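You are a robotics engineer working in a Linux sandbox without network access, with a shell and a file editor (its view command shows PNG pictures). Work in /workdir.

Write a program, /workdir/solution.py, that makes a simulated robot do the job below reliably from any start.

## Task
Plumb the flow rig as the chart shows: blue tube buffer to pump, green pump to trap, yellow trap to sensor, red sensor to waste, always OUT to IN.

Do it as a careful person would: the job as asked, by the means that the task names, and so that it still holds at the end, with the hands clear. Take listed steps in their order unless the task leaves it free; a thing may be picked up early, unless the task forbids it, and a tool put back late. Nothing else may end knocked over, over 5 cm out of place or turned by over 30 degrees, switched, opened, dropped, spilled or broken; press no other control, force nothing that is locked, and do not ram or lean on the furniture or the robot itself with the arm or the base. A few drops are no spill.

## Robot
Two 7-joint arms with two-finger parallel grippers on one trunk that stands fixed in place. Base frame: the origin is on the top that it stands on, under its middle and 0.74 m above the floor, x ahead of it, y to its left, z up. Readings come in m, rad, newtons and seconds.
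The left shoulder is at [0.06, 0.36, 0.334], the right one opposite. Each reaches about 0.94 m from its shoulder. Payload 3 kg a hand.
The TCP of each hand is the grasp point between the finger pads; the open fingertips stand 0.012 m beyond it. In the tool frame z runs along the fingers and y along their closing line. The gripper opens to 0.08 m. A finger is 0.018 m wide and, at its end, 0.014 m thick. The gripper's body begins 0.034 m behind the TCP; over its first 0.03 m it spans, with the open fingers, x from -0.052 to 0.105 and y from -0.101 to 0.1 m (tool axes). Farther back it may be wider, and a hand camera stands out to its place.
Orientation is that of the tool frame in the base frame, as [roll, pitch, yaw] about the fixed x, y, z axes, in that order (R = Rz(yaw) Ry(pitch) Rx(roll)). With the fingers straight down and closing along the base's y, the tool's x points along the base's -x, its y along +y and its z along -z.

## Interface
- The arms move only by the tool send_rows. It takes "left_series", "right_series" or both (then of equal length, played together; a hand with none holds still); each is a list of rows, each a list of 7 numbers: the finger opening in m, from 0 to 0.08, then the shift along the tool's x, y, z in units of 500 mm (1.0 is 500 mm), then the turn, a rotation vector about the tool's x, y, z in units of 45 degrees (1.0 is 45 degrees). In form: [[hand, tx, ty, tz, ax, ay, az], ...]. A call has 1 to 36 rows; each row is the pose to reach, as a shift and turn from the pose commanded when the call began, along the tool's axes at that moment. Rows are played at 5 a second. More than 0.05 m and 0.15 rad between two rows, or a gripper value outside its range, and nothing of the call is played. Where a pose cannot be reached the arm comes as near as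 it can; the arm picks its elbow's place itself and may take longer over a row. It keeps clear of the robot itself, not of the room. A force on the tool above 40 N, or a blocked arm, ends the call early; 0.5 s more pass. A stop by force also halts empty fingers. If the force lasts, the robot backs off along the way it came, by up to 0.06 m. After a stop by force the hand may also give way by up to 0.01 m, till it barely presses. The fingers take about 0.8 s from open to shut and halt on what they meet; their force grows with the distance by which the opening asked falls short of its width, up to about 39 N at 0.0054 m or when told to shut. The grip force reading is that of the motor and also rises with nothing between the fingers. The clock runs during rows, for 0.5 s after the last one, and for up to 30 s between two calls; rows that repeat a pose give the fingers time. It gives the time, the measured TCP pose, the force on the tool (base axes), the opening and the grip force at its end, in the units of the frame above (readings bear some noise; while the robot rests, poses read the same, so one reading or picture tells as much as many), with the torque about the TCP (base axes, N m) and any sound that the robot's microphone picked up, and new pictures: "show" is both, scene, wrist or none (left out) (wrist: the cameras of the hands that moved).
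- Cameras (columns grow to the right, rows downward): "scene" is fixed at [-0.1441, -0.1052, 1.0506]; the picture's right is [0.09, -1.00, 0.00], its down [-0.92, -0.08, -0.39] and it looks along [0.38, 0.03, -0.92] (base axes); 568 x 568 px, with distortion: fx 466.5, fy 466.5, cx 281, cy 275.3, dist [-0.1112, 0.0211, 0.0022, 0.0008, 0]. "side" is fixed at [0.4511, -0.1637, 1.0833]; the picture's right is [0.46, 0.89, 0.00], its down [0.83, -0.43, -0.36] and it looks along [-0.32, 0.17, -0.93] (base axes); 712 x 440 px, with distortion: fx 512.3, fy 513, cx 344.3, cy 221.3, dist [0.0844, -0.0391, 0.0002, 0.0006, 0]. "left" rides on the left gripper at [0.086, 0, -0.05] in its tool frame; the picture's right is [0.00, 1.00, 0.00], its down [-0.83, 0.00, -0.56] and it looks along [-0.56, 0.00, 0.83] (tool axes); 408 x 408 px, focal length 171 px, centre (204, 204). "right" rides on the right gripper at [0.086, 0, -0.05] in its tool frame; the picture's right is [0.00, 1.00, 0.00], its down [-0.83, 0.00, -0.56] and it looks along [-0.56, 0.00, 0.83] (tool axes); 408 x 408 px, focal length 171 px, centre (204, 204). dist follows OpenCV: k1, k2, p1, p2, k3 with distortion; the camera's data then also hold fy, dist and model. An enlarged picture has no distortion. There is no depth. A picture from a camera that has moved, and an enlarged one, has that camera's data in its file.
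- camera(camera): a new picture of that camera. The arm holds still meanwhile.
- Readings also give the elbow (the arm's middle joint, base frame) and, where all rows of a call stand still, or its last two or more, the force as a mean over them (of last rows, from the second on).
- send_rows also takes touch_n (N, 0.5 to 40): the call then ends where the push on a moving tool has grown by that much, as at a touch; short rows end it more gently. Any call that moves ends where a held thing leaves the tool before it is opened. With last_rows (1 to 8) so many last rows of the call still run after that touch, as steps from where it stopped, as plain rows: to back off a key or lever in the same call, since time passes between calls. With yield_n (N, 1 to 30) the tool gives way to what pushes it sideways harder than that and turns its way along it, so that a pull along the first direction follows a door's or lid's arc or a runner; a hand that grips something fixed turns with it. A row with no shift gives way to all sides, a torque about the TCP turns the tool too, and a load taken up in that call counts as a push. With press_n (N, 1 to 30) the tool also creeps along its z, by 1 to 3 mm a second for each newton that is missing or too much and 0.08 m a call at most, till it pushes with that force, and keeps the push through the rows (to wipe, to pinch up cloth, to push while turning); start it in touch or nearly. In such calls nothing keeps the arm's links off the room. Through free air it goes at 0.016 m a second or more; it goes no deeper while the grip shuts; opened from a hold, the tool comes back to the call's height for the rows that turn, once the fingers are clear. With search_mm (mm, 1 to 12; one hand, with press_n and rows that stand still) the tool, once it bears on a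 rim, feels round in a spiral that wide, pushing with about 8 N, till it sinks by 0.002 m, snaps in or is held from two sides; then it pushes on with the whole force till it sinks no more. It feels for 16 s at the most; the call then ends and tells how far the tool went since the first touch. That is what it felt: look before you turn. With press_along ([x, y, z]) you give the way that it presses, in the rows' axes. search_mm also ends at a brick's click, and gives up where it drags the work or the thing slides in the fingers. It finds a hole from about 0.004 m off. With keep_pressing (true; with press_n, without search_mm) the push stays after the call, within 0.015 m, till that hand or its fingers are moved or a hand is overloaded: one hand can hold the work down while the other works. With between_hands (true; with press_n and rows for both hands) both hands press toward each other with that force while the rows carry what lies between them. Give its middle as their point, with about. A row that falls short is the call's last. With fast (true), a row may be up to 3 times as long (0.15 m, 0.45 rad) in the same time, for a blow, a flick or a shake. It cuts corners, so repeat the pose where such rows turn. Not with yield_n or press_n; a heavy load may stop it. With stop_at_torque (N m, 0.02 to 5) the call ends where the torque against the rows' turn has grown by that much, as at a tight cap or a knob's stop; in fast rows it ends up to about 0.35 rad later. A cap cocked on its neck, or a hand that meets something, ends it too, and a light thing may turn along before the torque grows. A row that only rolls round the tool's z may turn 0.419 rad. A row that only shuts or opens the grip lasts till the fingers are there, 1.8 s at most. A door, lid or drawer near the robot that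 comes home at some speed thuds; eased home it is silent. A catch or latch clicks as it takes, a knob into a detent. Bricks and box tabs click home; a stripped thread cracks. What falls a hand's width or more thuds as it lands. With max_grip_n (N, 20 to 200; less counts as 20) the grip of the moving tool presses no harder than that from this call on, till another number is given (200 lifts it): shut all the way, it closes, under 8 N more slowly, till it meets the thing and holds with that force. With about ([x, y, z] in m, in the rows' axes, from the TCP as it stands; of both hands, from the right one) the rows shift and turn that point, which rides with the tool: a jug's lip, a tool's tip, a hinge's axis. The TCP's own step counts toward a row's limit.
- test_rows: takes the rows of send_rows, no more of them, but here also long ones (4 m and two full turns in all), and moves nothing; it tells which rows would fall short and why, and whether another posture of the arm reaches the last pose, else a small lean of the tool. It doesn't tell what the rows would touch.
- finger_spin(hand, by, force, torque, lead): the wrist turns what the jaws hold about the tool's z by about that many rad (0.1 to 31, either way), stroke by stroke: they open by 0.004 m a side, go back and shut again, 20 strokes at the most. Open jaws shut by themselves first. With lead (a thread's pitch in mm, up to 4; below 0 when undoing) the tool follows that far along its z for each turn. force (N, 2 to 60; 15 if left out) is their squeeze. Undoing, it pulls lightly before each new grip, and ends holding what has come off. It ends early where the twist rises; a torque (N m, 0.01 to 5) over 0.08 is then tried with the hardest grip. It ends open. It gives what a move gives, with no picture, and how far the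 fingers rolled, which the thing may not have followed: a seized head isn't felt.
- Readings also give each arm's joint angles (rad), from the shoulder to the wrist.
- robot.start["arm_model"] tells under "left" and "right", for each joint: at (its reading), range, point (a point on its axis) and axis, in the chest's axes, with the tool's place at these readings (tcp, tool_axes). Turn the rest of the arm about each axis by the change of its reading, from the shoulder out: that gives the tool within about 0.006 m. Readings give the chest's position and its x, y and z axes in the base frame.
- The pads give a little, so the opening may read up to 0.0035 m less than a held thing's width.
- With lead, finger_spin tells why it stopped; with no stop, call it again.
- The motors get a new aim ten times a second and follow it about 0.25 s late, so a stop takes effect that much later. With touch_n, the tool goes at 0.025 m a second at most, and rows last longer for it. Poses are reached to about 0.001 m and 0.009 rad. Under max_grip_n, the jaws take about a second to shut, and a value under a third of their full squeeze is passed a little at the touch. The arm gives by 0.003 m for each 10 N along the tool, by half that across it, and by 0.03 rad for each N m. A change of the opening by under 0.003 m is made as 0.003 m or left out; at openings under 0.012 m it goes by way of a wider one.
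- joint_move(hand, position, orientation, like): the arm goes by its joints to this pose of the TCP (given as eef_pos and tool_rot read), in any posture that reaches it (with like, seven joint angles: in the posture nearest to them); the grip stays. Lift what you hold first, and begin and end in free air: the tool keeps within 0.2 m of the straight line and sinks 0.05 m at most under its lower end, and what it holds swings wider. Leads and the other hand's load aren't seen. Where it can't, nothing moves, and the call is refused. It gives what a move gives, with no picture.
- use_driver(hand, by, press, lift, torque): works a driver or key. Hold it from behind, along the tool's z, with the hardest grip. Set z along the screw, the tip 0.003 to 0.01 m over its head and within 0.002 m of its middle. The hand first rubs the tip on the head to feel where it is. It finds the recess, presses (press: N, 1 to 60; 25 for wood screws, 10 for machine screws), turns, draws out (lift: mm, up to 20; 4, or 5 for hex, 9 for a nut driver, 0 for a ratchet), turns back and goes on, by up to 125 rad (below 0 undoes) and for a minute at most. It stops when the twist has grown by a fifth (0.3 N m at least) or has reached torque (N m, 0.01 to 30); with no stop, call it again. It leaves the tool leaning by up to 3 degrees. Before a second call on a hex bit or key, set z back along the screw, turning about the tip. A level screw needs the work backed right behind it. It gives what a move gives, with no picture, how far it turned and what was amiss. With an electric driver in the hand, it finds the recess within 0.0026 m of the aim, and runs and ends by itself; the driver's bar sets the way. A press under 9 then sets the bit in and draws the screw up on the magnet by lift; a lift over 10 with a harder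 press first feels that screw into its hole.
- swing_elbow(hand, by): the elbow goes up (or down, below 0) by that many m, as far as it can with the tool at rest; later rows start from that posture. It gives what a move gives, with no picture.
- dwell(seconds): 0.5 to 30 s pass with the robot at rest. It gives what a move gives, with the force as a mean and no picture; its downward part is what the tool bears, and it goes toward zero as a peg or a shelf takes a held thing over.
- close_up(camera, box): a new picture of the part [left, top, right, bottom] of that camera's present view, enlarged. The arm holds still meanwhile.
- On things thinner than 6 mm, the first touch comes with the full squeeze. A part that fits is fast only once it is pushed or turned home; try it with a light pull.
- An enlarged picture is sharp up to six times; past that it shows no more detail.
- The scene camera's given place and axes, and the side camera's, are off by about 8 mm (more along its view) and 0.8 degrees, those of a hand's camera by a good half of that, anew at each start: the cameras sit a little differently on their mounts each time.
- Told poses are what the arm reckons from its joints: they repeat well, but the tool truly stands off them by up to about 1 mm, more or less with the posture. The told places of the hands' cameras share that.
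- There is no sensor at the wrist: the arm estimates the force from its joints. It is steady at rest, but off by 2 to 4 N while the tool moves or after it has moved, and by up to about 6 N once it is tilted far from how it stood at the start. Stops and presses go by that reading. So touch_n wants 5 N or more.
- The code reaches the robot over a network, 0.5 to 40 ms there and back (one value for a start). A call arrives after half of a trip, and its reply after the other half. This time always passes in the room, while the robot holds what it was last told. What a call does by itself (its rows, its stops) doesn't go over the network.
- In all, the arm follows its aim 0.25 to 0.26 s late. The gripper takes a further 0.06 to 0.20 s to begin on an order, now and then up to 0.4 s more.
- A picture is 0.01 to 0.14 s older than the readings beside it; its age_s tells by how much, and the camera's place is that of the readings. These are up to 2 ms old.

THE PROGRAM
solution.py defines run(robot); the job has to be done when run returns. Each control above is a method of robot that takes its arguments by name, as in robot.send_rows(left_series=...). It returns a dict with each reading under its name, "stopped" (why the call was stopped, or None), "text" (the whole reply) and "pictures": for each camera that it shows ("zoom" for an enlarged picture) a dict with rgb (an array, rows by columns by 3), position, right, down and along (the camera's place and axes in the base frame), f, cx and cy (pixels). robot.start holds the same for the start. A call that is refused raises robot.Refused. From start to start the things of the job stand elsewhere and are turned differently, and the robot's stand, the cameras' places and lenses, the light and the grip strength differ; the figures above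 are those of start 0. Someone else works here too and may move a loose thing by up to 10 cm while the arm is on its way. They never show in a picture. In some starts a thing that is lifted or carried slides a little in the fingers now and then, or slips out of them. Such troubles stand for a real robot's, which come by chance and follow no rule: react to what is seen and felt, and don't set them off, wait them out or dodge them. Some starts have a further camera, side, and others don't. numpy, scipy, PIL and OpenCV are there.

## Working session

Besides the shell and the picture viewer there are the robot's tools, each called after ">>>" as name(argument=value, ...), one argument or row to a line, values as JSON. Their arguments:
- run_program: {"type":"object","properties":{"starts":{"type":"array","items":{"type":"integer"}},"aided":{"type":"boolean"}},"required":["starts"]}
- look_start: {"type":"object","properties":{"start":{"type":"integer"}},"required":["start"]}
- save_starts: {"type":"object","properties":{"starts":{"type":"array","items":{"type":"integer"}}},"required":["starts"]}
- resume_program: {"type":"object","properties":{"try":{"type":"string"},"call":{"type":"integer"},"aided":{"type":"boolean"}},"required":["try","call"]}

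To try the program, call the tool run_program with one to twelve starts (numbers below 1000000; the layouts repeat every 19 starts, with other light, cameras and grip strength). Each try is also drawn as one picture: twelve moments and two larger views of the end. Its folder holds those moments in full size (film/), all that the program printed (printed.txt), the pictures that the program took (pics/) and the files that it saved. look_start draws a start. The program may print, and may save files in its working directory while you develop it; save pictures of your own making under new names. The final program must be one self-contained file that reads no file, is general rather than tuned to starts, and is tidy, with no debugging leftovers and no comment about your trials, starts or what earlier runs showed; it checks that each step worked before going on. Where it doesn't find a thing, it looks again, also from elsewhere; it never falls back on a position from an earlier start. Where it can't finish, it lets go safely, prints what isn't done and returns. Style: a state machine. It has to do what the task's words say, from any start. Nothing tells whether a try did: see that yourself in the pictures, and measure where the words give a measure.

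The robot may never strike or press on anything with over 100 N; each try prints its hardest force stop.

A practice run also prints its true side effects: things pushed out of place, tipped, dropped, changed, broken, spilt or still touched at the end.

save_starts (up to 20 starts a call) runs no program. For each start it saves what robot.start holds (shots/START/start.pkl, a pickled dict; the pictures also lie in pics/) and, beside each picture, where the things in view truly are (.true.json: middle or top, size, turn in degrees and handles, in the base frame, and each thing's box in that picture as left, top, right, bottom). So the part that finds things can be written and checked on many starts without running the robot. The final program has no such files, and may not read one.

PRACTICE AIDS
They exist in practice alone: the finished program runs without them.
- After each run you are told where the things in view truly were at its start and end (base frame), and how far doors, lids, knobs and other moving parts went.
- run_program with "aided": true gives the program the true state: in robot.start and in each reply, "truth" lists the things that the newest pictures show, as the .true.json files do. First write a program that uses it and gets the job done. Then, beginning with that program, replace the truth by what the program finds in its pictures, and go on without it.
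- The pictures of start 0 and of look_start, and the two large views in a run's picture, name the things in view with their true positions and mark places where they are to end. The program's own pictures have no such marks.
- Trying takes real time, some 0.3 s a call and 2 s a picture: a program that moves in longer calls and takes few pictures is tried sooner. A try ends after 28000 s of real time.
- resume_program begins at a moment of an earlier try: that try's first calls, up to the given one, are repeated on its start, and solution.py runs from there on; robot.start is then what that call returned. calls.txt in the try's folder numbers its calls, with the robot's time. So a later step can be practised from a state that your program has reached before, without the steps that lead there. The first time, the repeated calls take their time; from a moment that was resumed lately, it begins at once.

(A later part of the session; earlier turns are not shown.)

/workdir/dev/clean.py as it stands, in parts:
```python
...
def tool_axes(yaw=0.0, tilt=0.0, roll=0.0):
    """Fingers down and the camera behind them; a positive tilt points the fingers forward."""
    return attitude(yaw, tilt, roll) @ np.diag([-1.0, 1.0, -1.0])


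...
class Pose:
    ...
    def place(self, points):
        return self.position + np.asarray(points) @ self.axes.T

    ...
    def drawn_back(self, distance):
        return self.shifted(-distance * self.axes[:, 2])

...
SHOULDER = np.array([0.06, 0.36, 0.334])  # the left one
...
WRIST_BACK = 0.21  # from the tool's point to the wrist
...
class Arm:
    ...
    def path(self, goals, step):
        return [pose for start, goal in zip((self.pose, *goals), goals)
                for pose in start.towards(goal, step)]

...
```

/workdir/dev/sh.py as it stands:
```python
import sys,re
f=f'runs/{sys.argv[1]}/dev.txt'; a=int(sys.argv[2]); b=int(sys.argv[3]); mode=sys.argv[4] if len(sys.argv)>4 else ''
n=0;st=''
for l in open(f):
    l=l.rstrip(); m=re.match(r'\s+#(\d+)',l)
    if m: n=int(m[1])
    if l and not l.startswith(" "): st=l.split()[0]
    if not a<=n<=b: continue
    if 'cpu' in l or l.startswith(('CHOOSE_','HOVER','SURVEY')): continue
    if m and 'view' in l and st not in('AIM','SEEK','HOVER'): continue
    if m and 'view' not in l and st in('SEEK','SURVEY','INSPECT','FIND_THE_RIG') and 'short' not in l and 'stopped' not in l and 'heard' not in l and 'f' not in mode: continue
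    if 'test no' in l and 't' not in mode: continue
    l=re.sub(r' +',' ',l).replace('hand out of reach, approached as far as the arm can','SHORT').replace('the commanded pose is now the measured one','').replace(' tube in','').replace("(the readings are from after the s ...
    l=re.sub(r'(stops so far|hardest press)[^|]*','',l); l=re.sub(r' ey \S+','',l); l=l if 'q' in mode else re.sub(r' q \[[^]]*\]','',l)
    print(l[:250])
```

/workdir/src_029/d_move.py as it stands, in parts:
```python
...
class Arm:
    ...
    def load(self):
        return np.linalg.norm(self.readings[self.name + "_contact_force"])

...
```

View /workdir/v/a.png

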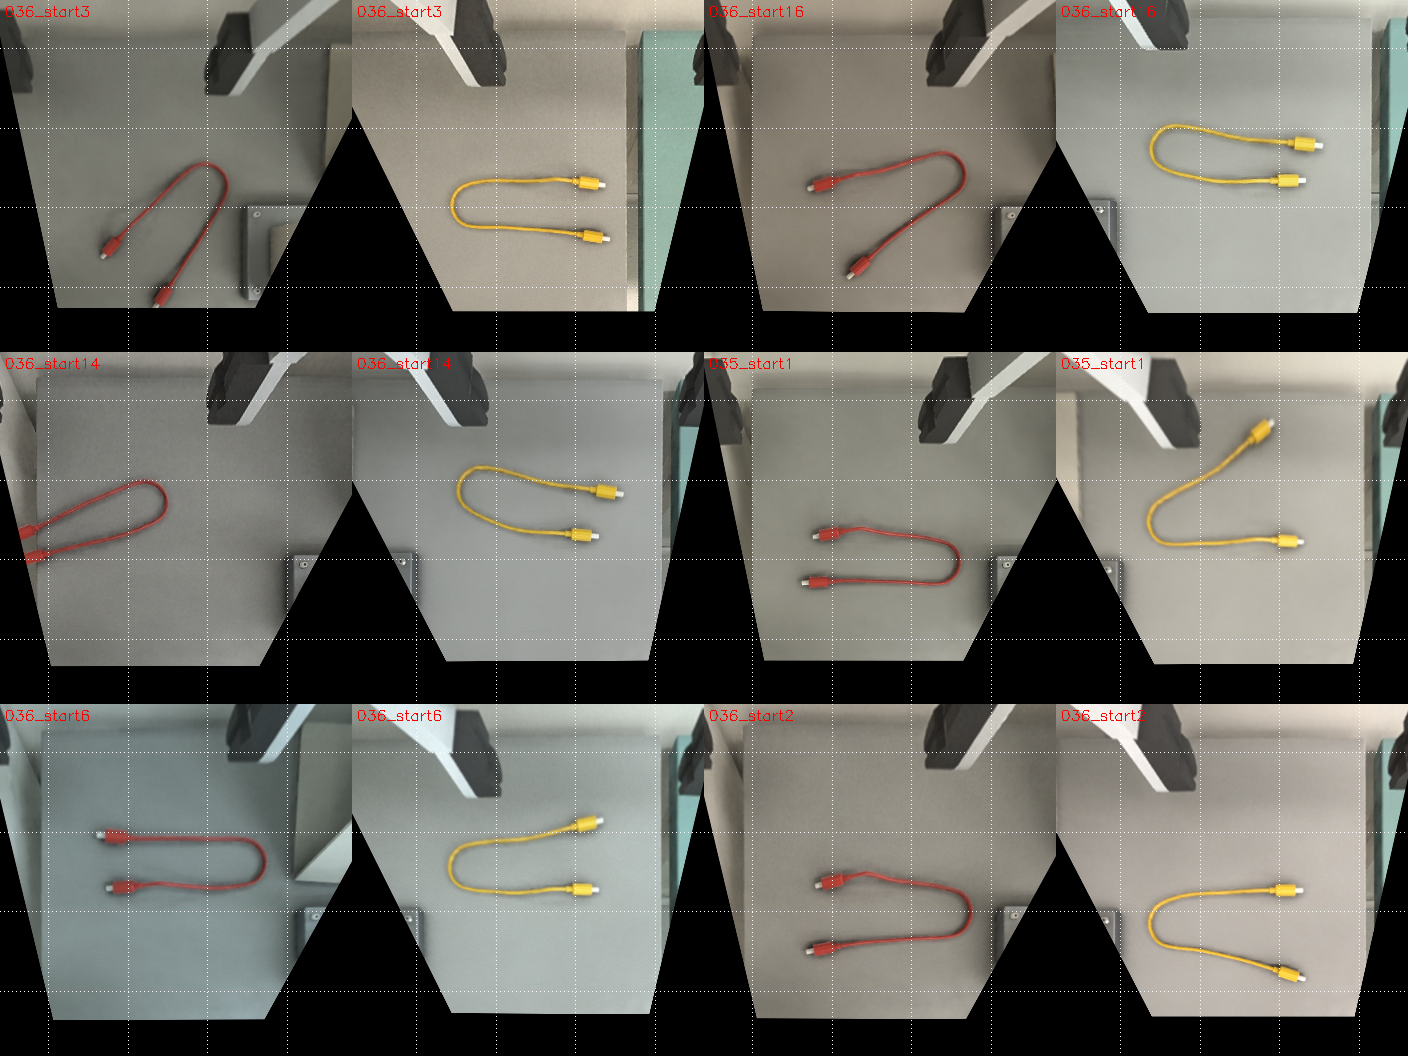

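```bash
cd /workdir; cat > dev/flip.py <<'EOF'
import sys,re,glob,numpy as np
sys.path.insert(0,'dev')
from clean import *
rows=[]
for pat in sys.argv[1:]:
  for f in sorted(glob.glob(f'runs/{pat}*/dev.txt')):
    st=''
    for l in open(f):
        if l[0]!=' ': st=l.split()[0] if l.split() else st; first=True; continue
        m=re.match(r"\s+#(\d+) \S+ send (\w) .*? p \[([^]]*)\] \[([^]]*)\].* q \[([^]]*)\] ey (\S+)",l)
        if m and st=='TAKE' and first:
            first=False
            p,e,q=[np.array(m[k].split(),float) for k in (3,4,5)]; side=1 if m[2]=='l' else -1
            pose=Pose(p,tool_axes(*e)); w=pose.drawn_back(WRIST_BACK).position*[1,side,1]-SHOULDER
            r=np.hypot(*w[:2]); out=(pose.axes[:,2]*[1,side,1])[:2]@w[:2]/r
            rows.append((r,np.degrees(np.arcsin(out)),e[1],side*e[0],abs(q[2])>1.7,f[5:-8],m[1],q,p))
for r in sorted(rows,key=lambda r:r[0]):
    if r[0]<0.33 or r[4]: print('%.3f out %3.0f tilt %3.0f yaw %4.0f'%r[:4],'FLIP' if r[4] else '    ',*r[5:])
print(len(rows))
EOF
python3 dev/flip.py 028 029 031 035 036 | cut -c1-150; python3 dev/sh.py 036_start3 88 104
```

```text
0.246 out -25 tilt  26 yaw  102 FLIP 029_start40 903 [ 0.1 -1.4  2.1  3.   1.6  1.5  2.1] [0.138  0.2238 0.0173]
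0.252 out  -0 tilt   0 yaw    0 FLIP 036_start5 3535 [-0.7 -0.7  2.1  2.9  1.8  0.6 -0.3] [ 0.2152 -0.1611  0.0151]
0.259 out  22 tilt -28 yaw   70      028_start52 761 [1.2 0.3 0.2 2.7 2.5 0.3 0.1] [0.1138 0.0227 0.0174]
0.262 out   9 tilt  22 yaw  -19 FLIP 029_start42 60 [-1.  -0.5  2.6  3.   0.3 -0.4  1.1] [ 0.1599 -0.0742  0.0155]
0.265 out   6 tilt -15 yaw   41      028_start49 339 [1.  0.3 0.5 2.7 2.1 0.1 0.1] [0.1112 0.0753 0.0176]
0.265 out   3 tilt  30 yaw   13 FLIP 029_start44 171 [-0.4 -1.1  2.3  2.8  1.8  0.4  0.4] [ 0.2488 -0.1333  0.0161]
0.265 out   3 tilt  30 yaw   13 FLIP 036_start6 255 [-0.4 -1.1  2.3  2.8  1.9  0.4  0.4] [ 0.2502 -0.1334  0.0156]
0.265 out  22 tilt  22 yaw  -71      028_start50 122 [-0.1  0.8  1.   2.7 -2.4  0.6  1.7] [0.1486 0.0281 0.0164]
0.266 out  10 tilt  30 yaw  -12 FLIP 029_start44 1138 [-0.9 -0.6  2.6  3.   0.5 -0.4  1.1] [ 0.2004 -0.0746  0.0214]
0.266 out   3 tilt   7 yaw    6 FLIP 036_start2 1133 [-0.6 -0.8  2.1  2.8  1.8  0.5 -0.1] [0.228  0.1387 0.016 ]
0.267 out  28 tilt  30 yaw  -84      028_start53 86 [-0.3  0.9  1.   2.7 -2.6  0.5  1.5] [ 0.1767 -0.0114  0.0159]
0.268 out   7 tilt  22 yaw  -11 FLIP 029_start44 60 [-1.  -0.5  2.7  3.   0.4 -0.4  1.1] [ 0.1684 -0.0784  0.0153]
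0.274 out  16 tilt -28 yaw   55      031_start40 525 [ 1.7  0.3 -0.2  2.7  2.2  0.4  0.3] [0.0928 0.0199 0.0157]
0.275 out -11 tilt  30 yaw   36 FLIP 036_start3 89 [-0.5 -0.8  2.3  2.9  1.1  0.2  1.3] [0.2133 0.1553 0.0158]
0.275 out   4 tilt -15 yaw   36      029_start38 240 [1.2 0.3 0.3 2.8 1.9 0.1 0.2] [ 0.1184 -0.0725  0.0148]
0.277 out -15 tilt -15 yaw  -67 FLIP 028_start52 384 [-0.7 -0.3  2.4  2.9  1.1  0.4 -0.6] [0.0962 0.1387 0.0144]
0.277 out   9 tilt -15 yaw   57      028_start52 730 [1.4 0.3 0.1 2.7 2.1 0.2 0.4] [0.1261 0.0544 0.0219]
0.277 out  15 tilt  30 yaw  -20 FLIP 029_start40 854 [-0.7 -0.8  2.2  2.9 -0.3 -0.5  1.6] [0.2109 0.0512 0.0177]
0.277 out  23 tilt  26 yaw -101      028_start52 1093 [ 1.5  0.3 -0.   2.6  2.6  0.2 -2.9] [ 0.1164 -0.0025  0.0364]
0.277 out -16 tilt -28 yaw   -6      028_start54 438 [ 1.3  0.2 -0.   2.9  1.2  0.5  0. ] [0.1053 0.1319 0.0161]
0.280 out  26 tilt  26 yaw  -64      031_start44 143 [-0.2  0.8  1.1  2.7 -2.4  0.7  1.8] [0.1762 0.0079 0.0267]
0.281 out  19 tilt -28 yaw   67      028_start49 824 [ 1.4  0.3 -0.   2.6  2.3  0.4  0.3] [0.1245 0.0092 0.0159]
0.281 out   3 tilt  22 yaw   -1 FLIP 031_start44 54 [-1.1 -0.5  2.8  2.9  1.  -0.3  0.8] [ 0.168  -0.0784  0.0146]
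0.281 out   0 tilt  -0 yaw  -41 FLIP 029_start40 822 [-0.3 -1.   2.   2.8  1.8  0.9 -0.7] [0.179  0.105  0.0158]
0.281 out  11 tilt  13 yaw  -37      028_start55 202 [-0.1  0.6  0.9  2.8 -2.   0.5  2.1] [0.1784 0.0616 0.0151]
0.282 out   3 tilt  22 yaw   -1 FLIP 036_start6 135 [-1.  -0.5  2.8  2.9  0.9 -0.3  0.9] [ 0.1696 -0.0784  0.0155]
0.282 out   8 tilt -15 yaw   52      028_start52 699 [ 1.5  0.3 -0.   2.7  2.   0.2  0.4] [0.1278 0.0546 0.018 ]
0.282 out  -1 tilt  26 yaw   21 FLIP 031_start49 144 [-1.  -0.6  2.6  2.9  0.9 -0.1  1.1] [ 0.2359 -0.1252  0.0153]
0.282 out -18 tilt -28 yaw  -14      028_start54 458 [0.9 0.2 0.4 2.9 1.  0.4 0.1] [0.0894 0.1312 0.016 ]
0.282 out  -1 tilt  26 yaw   21 FLIP 028_start49 147 [-1.  -0.6  2.6  2.9  0.9 -0.1  1.1] [ 0.236  -0.1264  0.0156]
0.283 out  10 tilt  13 yaw  -36      028_start55 234 [-0.1  0.6  1.   2.8 -2.   0.6  2.1] [0.1798 0.0611 0.0143]
0.284 out   7 tilt   7 yaw  -53      028_start52 1162 [ 1.8  0.4 -0.6  2.9 -0.7 -0.3  1. ] [ 0.1625 -0.0693  0.0154]
0.284 out  -4 tilt  30 yaw   23 FLIP 036_start16 131 [-0.8 -0.7  2.4  2.9  0.7 -0.1  1.4] [0.2329 0.1274 0.0152]
0.284 out   5 tilt  13 yaw    5 FLIP 036_start14 211 [-1.6 -0.4  2.8  3.   0.4 -0.3  1. ] [ 0.2323 -0.1098  0.0143]
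0.284 out  16 tilt  22 yaw  -31 FLIP 031_start44 260 [-1.2 -0.5  2.6  2.9  0.  -0.5  0.9] [0.2152 0.0492 0.022 ]
0.285 out -21 tilt -28 yaw  -24      028_start53 175 [ 1.4  0.2 -0.   2.9  0.9  0.5  0. ] [ 0.09   -0.1414  0.0165]
0.285 out   0 tilt  -0 yaw   64 FLIP 031_start38 208 [-0.6 -0.5  2.3  2.8  1.7  0.4  1.2] [ 0.1421 -0.0865  0.0139]
0.286 out -20 tilt -28 yaw  -20      031_start53 177 [ 1.3  0.2 -0.   2.9  1.   0.5  0. ] [ 0.0959 -0.1396  0.0165]
0.286 out   5 tilt  13 yaw    5 FLIP 031_start52 140 [-1.5 -0.4  2.7  3.   0.2 -0.3  1.1] [ 0.2338 -0.1081  0.0147]
0.287 out  -3 tilt -15 yaw   10      031_start53 767 [1.4 0.1 0.1 2.9 1.3 0.3 0.4] [0.1089 0.0814 0.0427]
0.287 out -26 tilt -28 yaw  -39      029_start40 1030 [ 1.4  0.2 -0.2  3.   0.6  0.5 -0.1] [0.1299 0.1757 0.0186]
0.288 out   4 tilt  13 yaw    2 FLIP 031_start40 397 [-1.1 -0.5  2.7  2.7  1.9 -0.  -0.2] [ 0.1979 -0.0886  0.0147]
0.288 out -15 tilt -15 yaw  -63      028_start49 417 [ 1.   0.2  0.3  3.  -0.1  0.2  0.3] [ 0.1027 -0.1299  0.0145]
0.289 out -14 tilt -15 yaw  -50      031_start44 291 [1.2 0.2 0.2 3.  0.4 0.2 0.1] [0.124  0.1305 0.0146]
0.290 out  -1 tilt  13 yaw   30 FLIP 036_start5 89 [-1.3 -0.4  2.8  2.9  0.8 -0.1  1.2] [0.2131 0.1145 0.0142]
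0.292 out  15 tilt  22 yaw  -26 FLIP 031_start44 350 [-1.2 -0.6  2.5  2.9 -0.1 -0.5  1. ] [0.2253 0.049  0.0171]
0.292 out   5 tilt -15 yaw   38      028_start52 958 [1.5 0.3 0.  2.7 1.8 0.2 0.4] [0.1211 0.0528 0.0177]
0.294 out -12 tilt -15 yaw   -2      029_start40 542 [ 1.1  0.  -0.2  3.   0.6  0.4  0.3] [0.2299 0.1731 0.0573]
0.294 out   0 tilt   0 yaw   44 FLIP 031_start38 163 [-0.9 -0.2  2.5  2.9  1.2  0.1  1.2] [ 0.1376 -0.0756  0.0448]
0.294 out   3 tilt -28 yaw   36      031_start44 904 [ 1.5  0.3 -0.2  2.8  1.7  0.5  0.3] [0.1296 0.047  0.0247]
0.295 out -13 tilt -15 yaw -107      029_start39 780 [ 1.2  0.2 -0.1  2.9 -0.7  0.2 -0. ] [ 0.148  -0.126   0.0153]
0.295 out -12 tilt -28 yaw    5      031_start53 918 [1.2 0.2 0.1 2.9 1.2 0.5 0.2] [0.1144 0.099  0.0242]
0.296 out  16 tilt  22 yaw  -30      028_start55 303 [ 1.7  0.5 -0.4  2.9  0.3 -0.5  0.7] [0.2112 0.037  0.0196]
0.297 out  13 tilt  18 yaw  -28 FLIP 031_start44 237 [-1.2 -0.5  2.5  2.9 -0.2 -0.4  1. ] [0.2145 0.0498 0.026 ]
0.298 out  14 tilt -15 yaw   89      029_start44 1160 [1.4 0.2 0.  2.7 1.9 0.  1.1] [ 0.1754 -0.0321  0.0674]
0.298 out -28 tilt -28 yaw  -87      029_start40 1010 [ 1.5  0.1 -0.3  3.  -0.2  0.5 -0.1] [0.1324 0.1716 0.0334]
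0.298 out  22 tilt  22 yaw  -67      031_start44 167 [-0.   0.7  0.9  2.6 -2.3  0.5  1.8] [0.1819 0.0047 0.0158]
0.300 out   4 tilt   7 yaw  -10      031_start40 279 [ 1.7  0.5 -0.8  2.8 -1.3 -0.3  2. ] [ 0.2233 -0.0896  0.016 ]
0.300 out   5 tilt  13 yaw    2 FLIP 031_start44 798 [-1.3 -0.4  2.5  2.9 -0.1 -0.2  1.4] [ 0.2249 -0.0851  0.0163]
0.301 out   6 tilt  13 yaw   -5 FLIP 031_start40 248 [-1.2 -0.5  2.4  2.9 -0.5 -0.2  1.6] [ 0.2105 -0.072   0.0142]
0.302 out  15 tilt  26 yaw  -23 FLIP 036_start3 125 [-0.9 -0.8  2.2  2.9 -0.4 -0.5  1.5] [ 0.2191 -0.0329  0.0155]
0.302 out   1 tilt  13 yaw   16 FLIP 031_start44 767 [-1.3 -0.4  2.6  2.9  0.2 -0.1  1.4] [ 0.2027 -0.0866  0.0153]
0.302 out   7 tilt  13 yaw  -15 FLIP 029_start39 245 [-1.2 -0.5  2.4  2.9 -0.5 -0.3  1.4] [ 0.202  -0.0612  0.0139]
0.302 out  -9 tilt -15 yaw    2      028_start52 634 [ 1.2  0.2 -0.   2.9  1.1  0.3  0.1] [ 0.1989 -0.1237  0.0213]
0.303 out   2 tilt  26 yaw   10 FLIP 028_start53 54 [-0.8 -0.6  2.3  2.9  0.  -0.2  1.7] [ 0.2203 -0.0803  0.0157]
0.304 out  17 tilt  18 yaw  -56      028_start52 134 [ 0.1  0.6  0.8  2.6 -2.2  0.4  1.9] [0.1826 0.0151 0.0153]
0.304 out   5 tilt  13 yaw   -4 FLIP 028_start55 475 [-1.2 -0.4  2.4  2.9 -0.4 -0.2  1.6] [ 0.2008 -0.0678  0.0145]
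0.305 out   5 tilt  13 yaw   -1 FLIP 029_start44 228 [-1.3 -0.5  2.4  2.9 -0.3 -0.2  1.6] [ 0.2161 -0.0742  0.0146]
0.305 out  10 tilt  13 yaw  -32      031_start49 472 [ 0.6  0.2  0.3  2.7 -1.7  0.1  2.1] [0.2068 0.0502 0.0509]
0.306 out -14 tilt -15 yaw  -38      031_start53 850 [1.2 0.2 0.  2.9 0.6 0.3 0.1] [0.1488 0.1182 0.023 ]
0.306 out   0 tilt  -0 yaw  -21      028_start49 528 [ 1.3  0.3 -0.1  2.9 -0.4 -0.1  1.2] [ 0.1398 -0.0646  0.0135]
0.306 out  11 tilt  13 yaw  -34      029_start38 656 [ 0.9  0.2 -0.   2.7 -1.8  0.1  2.1] [0.227  0.0547 0.0516]
0.308 out   3 tilt  13 yaw   -0 FLIP 031_start40 366 [-1.2 -0.4  2.6  2.9  0.  -0.2  1.4] [ 0.1831 -0.061   0.0144]
0.310 out  -2 tilt  13 yaw   25 FLIP 031_start38 400 [-1.2 -0.4  2.5  2.9  0.  -0.   1.8] [ 0.1946 -0.0857  0.0142]
0.310 out   4 tilt  13 yaw    6 FLIP 031_start44 705 [-1.3 -0.4  2.5  2.9 -0.1 -0.2  1.5] [ 0.2204 -0.0752  0.0176]
0.311 out  -0 tilt   7 yaw   12      031_start40 335 [ 1.8  0.3 -0.5  2.9 -0.6 -0.1  2.1] [ 0.1359 -0.0592  0.0168]
0.311 out   4 tilt  13 yaw    4      031_start52 493 [ 1.9  0.5 -0.8  2.9 -0.6 -0.2  1.8] [ 0.2168 -0.0728  0.0146]
0.311 out   2 tilt   7 yaw   -2      031_start40 458 [ 1.7  0.3 -0.5  2.9 -0.5 -0.1  1.7] [ 0.1639 -0.0589  0.0171]
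0.311 out   5 tilt  30 yaw    7 FLIP 035_start1 129 [-0.9 -0.7  2.2  2.9 -0.1 -0.2  1.7] [ 0.253  -0.0738  0.0164]
0.311 out  21 tilt  22 yaw  -86      031_start53 101 [ 1.6  0.4 -0.2  2.5  2.5  0.2 -2.6] [ 0.1758 -0.0106  0.0169]
0.312 out   0 tilt   0 yaw  -49      029_start44 716 [ 1.3  0.3 -0.   2.9 -0.1 -0.1  0.5] [0.1464 0.0585 0.0161]
0.313 out   5 tilt  30 yaw    7 FLIP 029_start39 54 [-0.9 -0.7  2.3  2.9 -0.  -0.2  1.7] [ 0.2534 -0.0727  0.0159]
0.313 out  10 tilt  13 yaw  -35      031_start44 1125 [ 0.   0.6  0.9  2.7 -1.9  0.6  2.1] [0.1779 0.0294 0.0146]
0.313 out   3 tilt  26 yaw    4 FLIP 036_start5 128 [-0.8 -0.6  2.3  2.9  0.  -0.2  1.6] [ 0.2091 -0.0592  0.0159]
0.313 out  13 tilt  18 yaw  -26 FLIP 031_start53 140 [-1.1 -0.6  2.3  2.9 -0.5 -0.4  1.4] [0.2206 0.0357 0.024 ]
0.313 out   5 tilt  13 yaw   -8 FLIP 031_start40 428 [-1.2 -0.4  2.5  2.9 -0.3 -0.2  1.4] [ 0.1994 -0.055   0.0146]
0.314 out   3 tilt  13 yaw    8 FLIP 031_start38 338 [-1.3 -0.4  2.6  2.9  0.  -0.1  1.4] [ 0.2116 -0.0702  0.0143]
0.314 out   3 tilt  26 yaw    4 FLIP 029_start43 54 [-0.8 -0.6  2.3  2.9 -0.1 -0.1  1.7] [ 0.2092 -0.0584  0.0157]
0.314 out  -4 tilt  13 yaw   34 FLIP 031_start44 829 [-1.1 -0.4  2.6  2.9  0.4  0.   1.7] [ 0.1776 -0.0818  0.0148]
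0.314 out  -2 tilt  13 yaw   25 FLIP 031_start52 431 [-1.2 -0.4  2.5  2.9 -0.  -0.   1.8] [ 0.1998 -0.0813  0.0152]
0.316 out   0 tilt   0 yaw  -23      028_start52 54 [ 1.3  0.3 -0.1  2.9 -0.5 -0.1  1.3] [ 0.1462 -0.0552  0.0132]
0.316 out  -0 tilt  -0 yaw  -23      036_start14 128 [ 1.3  0.3 -0.   2.9 -0.2 -0.1  1. ] [ 0.1443 -0.0557  0.0133]
0.316 out -25 tilt -28 yaw -100      031_start52 799 [ 1.2  0.2 -0.   2.9 -0.5  0.5 -0. ] [ 0.1524 -0.1499  0.0158]
0.316 out  18 tilt  18 yaw  -65      029_start44 123 [ 0.3  0.5  0.7  2.6 -2.2  0.3  1.9] [ 0.1798 -0.0021  0.0172]
0.317 out   0 tilt  -0 yaw  -24      031_start52 54 [ 1.3  0.3 -0.1  2.9 -0.6 -0.1  1.3] [ 0.1461 -0.055   0.0135]
0.317 out  -2 tilt  13 yaw   27 FLIP 031_start44 736 [-1.2 -0.4  2.5  2.9  0.1 -0.   1.8] [ 0.1944 -0.0783  0.0159]
0.317 out  -1 tilt  13 yaw   22 FLIP 031_start44 675 [-1.2 -0.4  2.5  2.9 -0.1 -0.   1.8] [ 0.2062 -0.0779  0.017 ]
0.318 out   9 tilt  13 yaw  -22      031_start44 319 [ 1.9  0.6 -0.8  2.8 -0.9 -0.3  1.7] [0.2209 0.0466 0.0148]
0.320 out  -0 tilt   7 yaw   26      031_start49 314 [ 1.6  0.3 -0.4  2.9 -0.1 -0.   1.8] [ 0.1972 -0.0716  0.0176]
0.320 out  -3 tilt  26 yaw   20 FLIP 031_start53 54 [-0.8 -0.6  2.3  2.9  0.1 -0.   1.8] [ 0.2211 -0.0802  0.0153]
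0.322 out   0 tilt   0 yaw  -31      028_start50 54 [ 1.2  0.3 -0.1  2.9 -0.5 -0.   1.1] [ 0.1486 -0.0503  0.017 ]
0.322 out -14 tilt -15 yaw  -44      031_start44 1095 [ 1.4  0.2 -0.   2.9  0.6  0.3  0. ] [0.1441 0.1007 0.015 ]
0.322 out   5 tilt  13 yaw   -4      029_start42 231 [ 1.9  0.5 -0.8  2.8 -0.9 -0.2  2. ] [ 0.1995 -0.0475  0.014 ]
0.322 out  11 tilt  18 yaw  -19      031_start44 202 [ 2.1  0.7 -1.   2.8 -0.8 -0.4  1.8] [0.229  0.0337 0.0161]
0.323 out  -1 tilt   7 yaw   31 FLIP 036_start3 352 [-1.4 -0.4  2.8  2.8  0.7 -0.   1.2] [ 0.2024 -0.0733  0.0157]
0.323 out  12 tilt  26 yaw  -12 FLIP 028_start55 54 [-1.  -0.7  2.3  2.8 -0.3 -0.3  1.5] [ 0.2442 -0.0321  0.0155]
0.323 out  -3 tilt  13 yaw   29 FLIP 029_start40 763 [-0.9 -0.3  2.3  2.9  0.2  0.1  1.7] [0.1988 0.0752 0.0393]
0.325 out   5 tilt -28 yaw   32      031_start40 567 [1.2 0.3 0.2 2.6 1.7 0.4 0.3] [0.0853 0.0035 0.0157]
0.325 out  -3 tilt  13 yaw   31 FLIP 031_start52 462 [-1.1 -0.4  2.6  2.9  0.3  0.   1.7] [ 0.1867 -0.0711  0.0141]
0.326 out  -6 tilt  12 yaw   43 FLIP 031_start52 521 [-1.  -0.4  2.5  2.8  0.7  0.1  1.6] [ 0.1724 -0.075   0.0152]
0.327 out  -7 tilt  13 yaw   45 FLIP 031_start53 524 [-0.9 -0.4  2.5  2.8  0.7  0.2  1.7] [ 0.1652 -0.0733  0.0146]
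0.327 out   7 tilt  13 yaw  -16      035_start1 229 [ 1.9  0.5 -0.8  2.7 -1.  -0.2  2. ] [ 0.2011 -0.0333  0.0149]
0.328 out  -5 tilt  18 yaw   30 FLIP 031_start52 400 [-1.  -0.5  2.4  2.9  0.3  0.1  1.7] [ 0.1957 -0.0753  0.016 ]
0.328 out   6 tilt  26 yaw    2 FLIP 035_start0 131 [-0.9 -0.7  2.3  2.8 -0.1 -0.2  1.6] [ 0.2417 -0.0475  0.0149]
0.328 out   9 tilt -28 yaw   42      028_start49 282 [1.4 0.4 0.  2.6 1.8 0.4 0.4] [ 0.1194 -0.0067  0.016 ]
0.328 out  -0 tilt  13 yaw   18 FLIP 029_start38 329 [-1.2 -0.4  2.6  2.9  0.3 -0.   1.4] [ 0.1987 -0.0593  0.0148]
0.328 out  -7 tilt  18 yaw   36 FLIP 031_start38 307 [-0.9 -0.5  2.4  2.9  0.5  0.1  1.7] [ 0.1864 -0.0787  0.0153]
0.329 out   6 tilt  26 yaw    2 FLIP 029_start38 54 [-0.9 -0.7  2.3  2.8 -0.1 -0.2  1.6] [ 0.2404 -0.0461  0.0158]
0.329 out   4 tilt  13 yaw   -2      031_start44 418 [ 1.9  0.5 -0.7  2.8 -0.8 -0.1  2. ] [ 0.1994 -0.0432  0.0149]
0.329 out   4 tilt   7 yaw   -5      031_start40 307 [ 1.5  0.4 -0.5  2.8 -0.6 -0.1  1.6] [ 0.225  -0.0585  0.0153]
0.330 out   6 tilt  26 yaw    2 FLIP 031_start38 54 [-0.9 -0.6  2.3  2.8 -0.1 -0.2  1.6] [ 0.2412 -0.046   0.0156]
0.330 out  -1 tilt  18 yaw   17 FLIP 031_start53 488 [-1.  -0.5  2.4  2.9 -0.1 -0.   1.8] [ 0.201  -0.0602  0.0158]
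0.330 out  -3 tilt   7 yaw   48 FLIP 031_start53 420 [-1.1 -0.4  2.7  2.8  0.9  0.1  1.5] [ 0.1701 -0.0615  0.0156]
0.331 out  -2 tilt  18 yaw   21 FLIP 029_start40 302 [-1.  -0.5  2.4  2.9  0.2  0.   1.7] [ 0.1986 -0.0612  0.0159]
0.332 out  -4 tilt  13 yaw   36 FLIP 031_start53 389 [-1.1 -0.4  2.6  2.8  0.4  0.1  1.7] [ 0.1898 -0.0691  0.0142]
0.332 out  -2 tilt  13 yaw   22 FLIP 031_start38 369 [-1.2 -0.4  2.6  2.9  0.1 -0.   1.7] [ 0.1899 -0.057   0.0144]
0.332 out  -5 tilt  18 yaw   30 FLIP 031_start53 454 [-1.  -0.5  2.4  2.9  0.3  0.1  1.7] [ 0.2005 -0.0721  0.0163]
0.333 out  -3 tilt   7 yaw   42 FLIP 031_start44 540 [-1.3 -0.4  2.7  2.8  0.8  0.1  1.4] [ 0.1928 -0.0642  0.016 ]
0.334 out  -2 tilt   7 yaw   37 FLIP 031_start53 358 [-1.1 -0.4  2.6  2.8  1.1  0.1  1.1] [ 0.1847 -0.0571  0.0154]
0.336 out  -4 tilt  13 yaw   37 FLIP 036_start14 89 [-1.1 -0.4  2.6  2.8  0.5  0.1  1.6] [0.2014 0.0695 0.0141]
0.338 out  -2 tilt  13 yaw   24 FLIP 031_start53 296 [-1.2 -0.4  2.6  2.8  0.1  0.   1.7] [ 0.1879 -0.052   0.0159]
0.338 out  -5 tilt  13 yaw   40 FLIP 036_start6 407 [-1.1 -0.4  2.5  2.8  0.5  0.1  1.6] [ 0.2013 -0.0687  0.0143]
0.339 out   4 tilt  22 yaw    2 FLIP 028_start50 76 [-1.  -0.6  2.3  2.8 -0.1 -0.1  1.6] [ 0.2142 -0.031   0.0168]
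0.340 out  -3 tilt  18 yaw   22 FLIP 031_start53 327 [-1.  -0.5  2.4  2.8  0.1  0.   1.7] [ 0.1967 -0.0531  0.0175]
0.340 out  -6 tilt  13 yaw   45 FLIP 029_start39 277 [-1.  -0.5  2.5  2.8  0.7  0.2  1.7] [ 0.1809 -0.0644  0.0145]
0.340 out  -8 tilt  13 yaw   52 FLIP 028_start53 228 [-0.9 -0.4  2.5  2.8  0.6  0.2  1.9] [ 0.1556 -0.063   0.0145]
0.340 out  -8 tilt  13 yaw   52 FLIP 031_start53 232 [-1.  -0.4  2.5  2.8  0.6  0.2  1.9] [ 0.1583 -0.0644  0.0142]
0.341 out  -7 tilt  13 yaw   44 FLIP 035_start0 262 [-1.  -0.4  2.5  2.8  0.5  0.2  1.9] [ 0.1522 -0.0567  0.0145]
0.341 out  -9 tilt  13 yaw   61 FLIP 029_start42 263 [-0.9 -0.4  2.5  2.8  0.6  0.2  2. ] [ 0.1641 -0.0692  0.014 ]
0.343 out  -9 tilt  13 yaw   59 FLIP 029_start43 180 [-0.9 -0.4  2.5  2.8  0.7  0.2  1.9] [ 0.172  -0.0695  0.0147]
0.345 out  -8 tilt  13 yaw   49 FLIP 029_start40 186 [-1.  -0.4  2.5  2.8  0.6  0.2  1.8] [ 0.1657 -0.059   0.0145]
0.345 out   0 tilt  13 yaw   17 FLIP 029_start38 264 [-1.2 -0.4  2.6  2.8  0.2 -0.   1.5] [ 0.2036 -0.0427  0.0144]
0.346 out  -3 tilt  22 yaw   22 FLIP 031_start44 606 [-0.9 -0.5  2.4  2.8  0.2  0.   1.7] [ 0.2197 -0.0544  0.0178]
0.346 out  -9 tilt  13 yaw   60 FLIP 031_start40 187 [-1.  -0.4  2.5  2.8  0.6  0.2  2. ] [ 0.1654 -0.0648  0.0143]
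0.347 out  -8 tilt  13 yaw   49 FLIP 036_start2 1295 [-1.  -0.4  2.5  2.8  0.5  0.2  1.9] [ 0.1648 -0.0566  0.0146]
0.348 out  -6 tilt  13 yaw   45 FLIP 031_start52 201 [-1.  -0.5  2.5  2.8  0.7  0.2  1.6] [ 0.1933 -0.0595  0.014 ]
0.350 out  -5 tilt  18 yaw   28 FLIP 028_start55 416 [-0.9 -0.5  2.4  2.8  0.4  0.1  1.6] [ 0.1874 -0.0478  0.015 ]
0.350 out  -5 tilt  18 yaw   29 FLIP 036_start2 154 [-1.  -0.5  2.4  2.8  0.4  0.1  1.6] [ 0.207  -0.0543  0.0157]
0.352 out  -3 tilt  18 yaw   23 FLIP 029_start44 348 [-1.  -0.5  2.4  2.8  0.2  0.1  1.7] [ 0.1986 -0.0434  0.0181]
0.352 out  -9 tilt  13 yaw   57 FLIP 036_start5 258 [-1.  -0.4  2.5  2.8  0.6  0.2  1.9] [ 0.1727 -0.0591  0.0146]
0.357 out -10 tilt  18 yaw   46 FLIP 036_start14 275 [-0.8 -0.5  2.4  2.8  0.6  0.3  1.8] [ 0.1917 -0.0613  0.0154]
0.357 out  -5 tilt  18 yaw   30 FLIP 031_start44 571 [-0.9 -0.5  2.4  2.8  0.4  0.1  1.6] [ 0.2011 -0.0459  0.0187]
0.359 out  -8 tilt  13 yaw   52 FLIP 036_start6 95 [-1.  -0.4  2.5  2.8  0.6  0.2  1.9] [0.1787 0.0502 0.0151]
0.359 out  -9 tilt  13 yaw   64 FLIP 036_start16 303 [-0.9 -0.5  2.4  2.8  0.7  0.3  1.9] [ 0.1802 -0.0563  0.0139]
0.360 out -11 tilt  18 yaw   54 FLIP 035_start1 271 [-0.9 -0.5  2.4  2.8  0.5  0.3  2. ] [ 0.1809 -0.061   0.0156]
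0.361 out -13 tilt  22 yaw   52 FLIP 036_start6 466 [-0.8 -0.6  2.3  2.8  0.5  0.3  1.9] [ 0.1928 -0.0713  0.0158]
0.370 out  -4 tilt  18 yaw   25 FLIP 029_start44 314 [-1.  -0.5  2.4  2.8  0.2  0.1  1.7] [ 0.2075 -0.0285  0.0179]
0.371 out   0 tilt  -0 yaw   49 FLIP 028_start49 368 [-1.  -0.5  2.5  2.6  1.2  0.3  1.2] [0.1665 0.0038 0.0175]
0.371 out  -7 tilt  18 yaw   34 FLIP 028_start49 210 [-0.9 -0.5  2.4  2.7  0.3  0.2  1.8] [ 0.1859 -0.0322  0.0152]
0.372 out  -7 tilt  18 yaw   36 FLIP 031_start49 209 [-0.9 -0.5  2.4  2.7  0.3  0.2  1.8] [ 0.1867 -0.033   0.0149]
0.373 out  -5 tilt  18 yaw   30 FLIP 029_start40 84 [-1.  -0.5  2.4  2.7  0.3  0.1  1.7] [ 0.2113 -0.0312  0.0157]
0.375 out  -5 tilt  18 yaw   31 FLIP 031_start40 85 [-1.  -0.5  2.4  2.7  0.3  0.2  1.7] [ 0.2111 -0.031   0.015 ]
0.377 out  -4 tilt  18 yaw   25 FLIP 031_start38 239 [-1.  -0.5  2.4  2.7  0.3  0.1  1.7] [ 0.2058 -0.0206  0.0157]
0.378 out  -8 tilt  13 yaw   48 FLIP 029_start42 134 [-1.1 -0.4  2.5  2.7  0.4  0.2  1.9] [ 0.1808 -0.0284  0.014 ]
0.384 out  -5 tilt  26 yaw   24 FLIP 031_start40 54 [-0.9 -0.6  2.3  2.7  0.2  0.2  1.7] [ 0.2323 -0.0233  0.015 ]
0.386 out  -5 tilt  26 yaw   24 FLIP 029_start40 54 [-0.9 -0.6  2.3  2.7  0.2  0.2  1.7] [ 0.2329 -0.0223  0.0151]
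0.386 out  -9 tilt  18 yaw   44 FLIP 031_start38 85 [-0.9 -0.5  2.4  2.7  0.4  0.3  1.9] [ 0.1939 -0.0289  0.0151]
0.390 out -10 tilt  18 yaw   49 FLIP 035_start0 162 [-0.9 -0.5  2.4  2.7  0.4  0.3  2. ] [ 0.194  -0.0301  0.0156]
609
 #88 view 19
 fit red [-0.4 -0.1 -0. ] -0.3 0.85
TAKE red WASTE IN left
 #89 107.1 l T p [0.2133 0.1553 0.0158] [36.1 29.7 0.1] F [-0.2, -0.3, 2.7] w 0.0288
 #90 108.4 l p [0.2132 0.1549 0.0166] [36.6 29.8 -0. ] F [-1.4, -0.8, 5.3] w 0.0106
 #91 109.5 l p [0.2034 0.1476 0.0365] [36.6 29.7 0.1] F [-1.4, 0.1, 1.4] w 0.0105
STOW red WASTE IN left
 #93 112.7 l p [0.2597 0.1476 0.2902] [-0.3 -4.6 0. ] F [-1.3, -0.5, 0.7] w 0.0104
 #94 115.9 join l p [ 0.3002 -0.0005 0.4399] [ -0.2 -20. -0.2] F [1.1, 1.1, 1.1] w 0.0104
 #95 118.0 join l p [0.3105 0.1393 0.4398] [ -0.2 -20. -0.1] F [-0.9, 0.0, 0.2] w 0.0104
 #96 119.8 join l p [0.3099 0.2794 0.4399] [ 0.2 -20.2 -0. ] F [0.3, -2.5, -0.2] w 0.0104
 #97 121.9 join l p [0.3303 0.4295 0.4397] [ 0.2 -19.7 0.2] F [0.3, -0.8, 0.5] w 0.0104
 #98 124.3 join l p [0.4065 0.4782 0.439 ] [75.2 -3.3 0.1] F [-1.3, 0.6, 1.0] w 0.0 heard: thud, thud | stopped (left hand): the held thing left the tool; 
 SETBACK stopped (left hand): the held thing left the tool; 
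RECOVER red WASTE IN left
 #99 125.8 l p [0.4064 0.4782 0.439 ] [75.2 -3.4 0.2] F [-1.3, 0.6, 1.0] w 0.0251
 #100 127.9 l p [0.421 0.4792 0.4645] [75.2 -3.4 0.1] F [-1.0, 0.2, 0.9] w 0.0251
SEEK red WASTE IN left
 target [0.2223 0.184 0.0065]
SEEK blue BUFFER OUT left
```

```bash
cd /workdir; cat > dev/ik.py <<'EOF'
import sys,pickle,numpy as np
sys.path.insert(0,'dev')
from clean import *
M=pickle.load(open('/workdir/shots/0/start.pkl','rb'))['arm_model']['left']
at=np.array(M['at']); P=np.array(M['point'])+[0,0,0.334]; A=np.array(M['axis']); T0=Pose(np.array(M['tcp'])+[0,0,0.334],np.array(M['tool_axes']).T)
def fk(q):
    T=Pose(np.zeros(3),np.eye(3)); pts=[]
    for p,a,d in zip(P,A,np.array(q)-at):
        pts.append(T.place(p)); R=Rotation.from_rotvec(a*d).as_matrix(); T=T@Pose(p-R@p,R)
    return T@T0,np.array(pts)
def ik(pose,like):
    def r(q):
        T,_=fk(q); return np.r_[300*(T.position-pose.position),100*Rotation.from_matrix(T.axes.T@pose.axes).as_rotvec(),0.3*(q-like)]
    return least_squares(r,like).x
if __name__=='__main__':
    np.set_printoptions(precision=2,suppress=True)
    for p in [(0.46,0.48,0.55),(0.52,0.22,0.55),(0.54,0.44,0.55),(0.54,0.44,0.48),(0.55,0.40,0.45),(0.55,0.44,0.42),(0.55,0.36,0.5)]:
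        for like in ([0.95,-0.26,-1.25,1.9,-0.25,1.4,-0.3],[1.1,0.0,-1.1,1.9,0,1.4,0]):
            q=ik(Pose(np.array(p),tool_axes()),np.array(like)); print(p,q,fk(q)[1][3],fk(q)[1][4])
EOF
python3 dev/ik.py
```

```text
(0.46, 0.48, 0.55) [ 0.73 -0.61 -0.7   1.91 -0.38  1.7   0.08] [0.   0.49 0.63] [0.37 0.49 0.76]
(0.46, 0.48, 0.55) [ 0.73 -0.6  -0.69  1.92 -0.37  1.7   0.07] [0.   0.48 0.63] [0.37 0.49 0.76]
(0.52, 0.22, 0.55) [ 1.14 -0.3  -0.7   1.75 -0.19  1.63  0.46] [0.09 0.41 0.65] [0.44 0.26 0.76]
(0.52, 0.22, 0.55) [ 1.13 -0.3  -0.69  1.75 -0.19  1.63  0.46] [0.09 0.41 0.65] [0.44 0.26 0.76]
(0.54, 0.44, 0.55) [ 0.94 -0.36 -0.89  1.72 -0.28  1.65  0.07] [0.07 0.45 0.65] [0.45 0.45 0.76]
(0.54, 0.44, 0.55) [ 0.92 -0.35 -0.87  1.72 -0.27  1.65  0.06] [0.07 0.45 0.65] [0.45 0.45 0.76]
(0.54, 0.44, 0.48) [ 0.91 -0.41 -0.88  1.94 -0.31  1.48  0.1 ] [0.06 0.46 0.64] [0.45 0.45 0.69]
(0.54, 0.44, 0.48) [ 0.88 -0.4  -0.87  1.94 -0.3   1.47  0.09] [0.06 0.46 0.65] [0.45 0.45 0.69]
(0.55, 0.4, 0.45) [ 0.95 -0.38 -0.88  2.   -0.3   1.39  0.16] [0.07 0.45 0.65] [0.46 0.41 0.66]
(0.55, 0.4, 0.45) [ 0.93 -0.37 -0.87  2.   -0.28  1.39  0.15] [0.07 0.45 0.65] [0.46 0.41 0.66]
(0.55, 0.44, 0.42) [ 0.92 -0.38 -0.95  2.06 -0.31  1.32  0.09] [0.07 0.46 0.65] [0.46 0.45 0.63]
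(0.55, 0.44, 0.42) [ 0.89 -0.36 -0.93  2.06 -0.3   1.32  0.08] [0.07 0.45 0.65] [0.46 0.45 0.63]
(0.55, 0.36, 0.5) [ 1.   -0.35 -0.83  1.87 -0.26  1.51  0.22] [0.08 0.44 0.65] [0.46 0.38 0.71]
(0.55, 0.36, 0.5) [ 0.98 -0.35 -0.82  1.87 -0.25  1.51  0.21] [0.08 0.44 0.65] [0.46 0.38 0.71]
```

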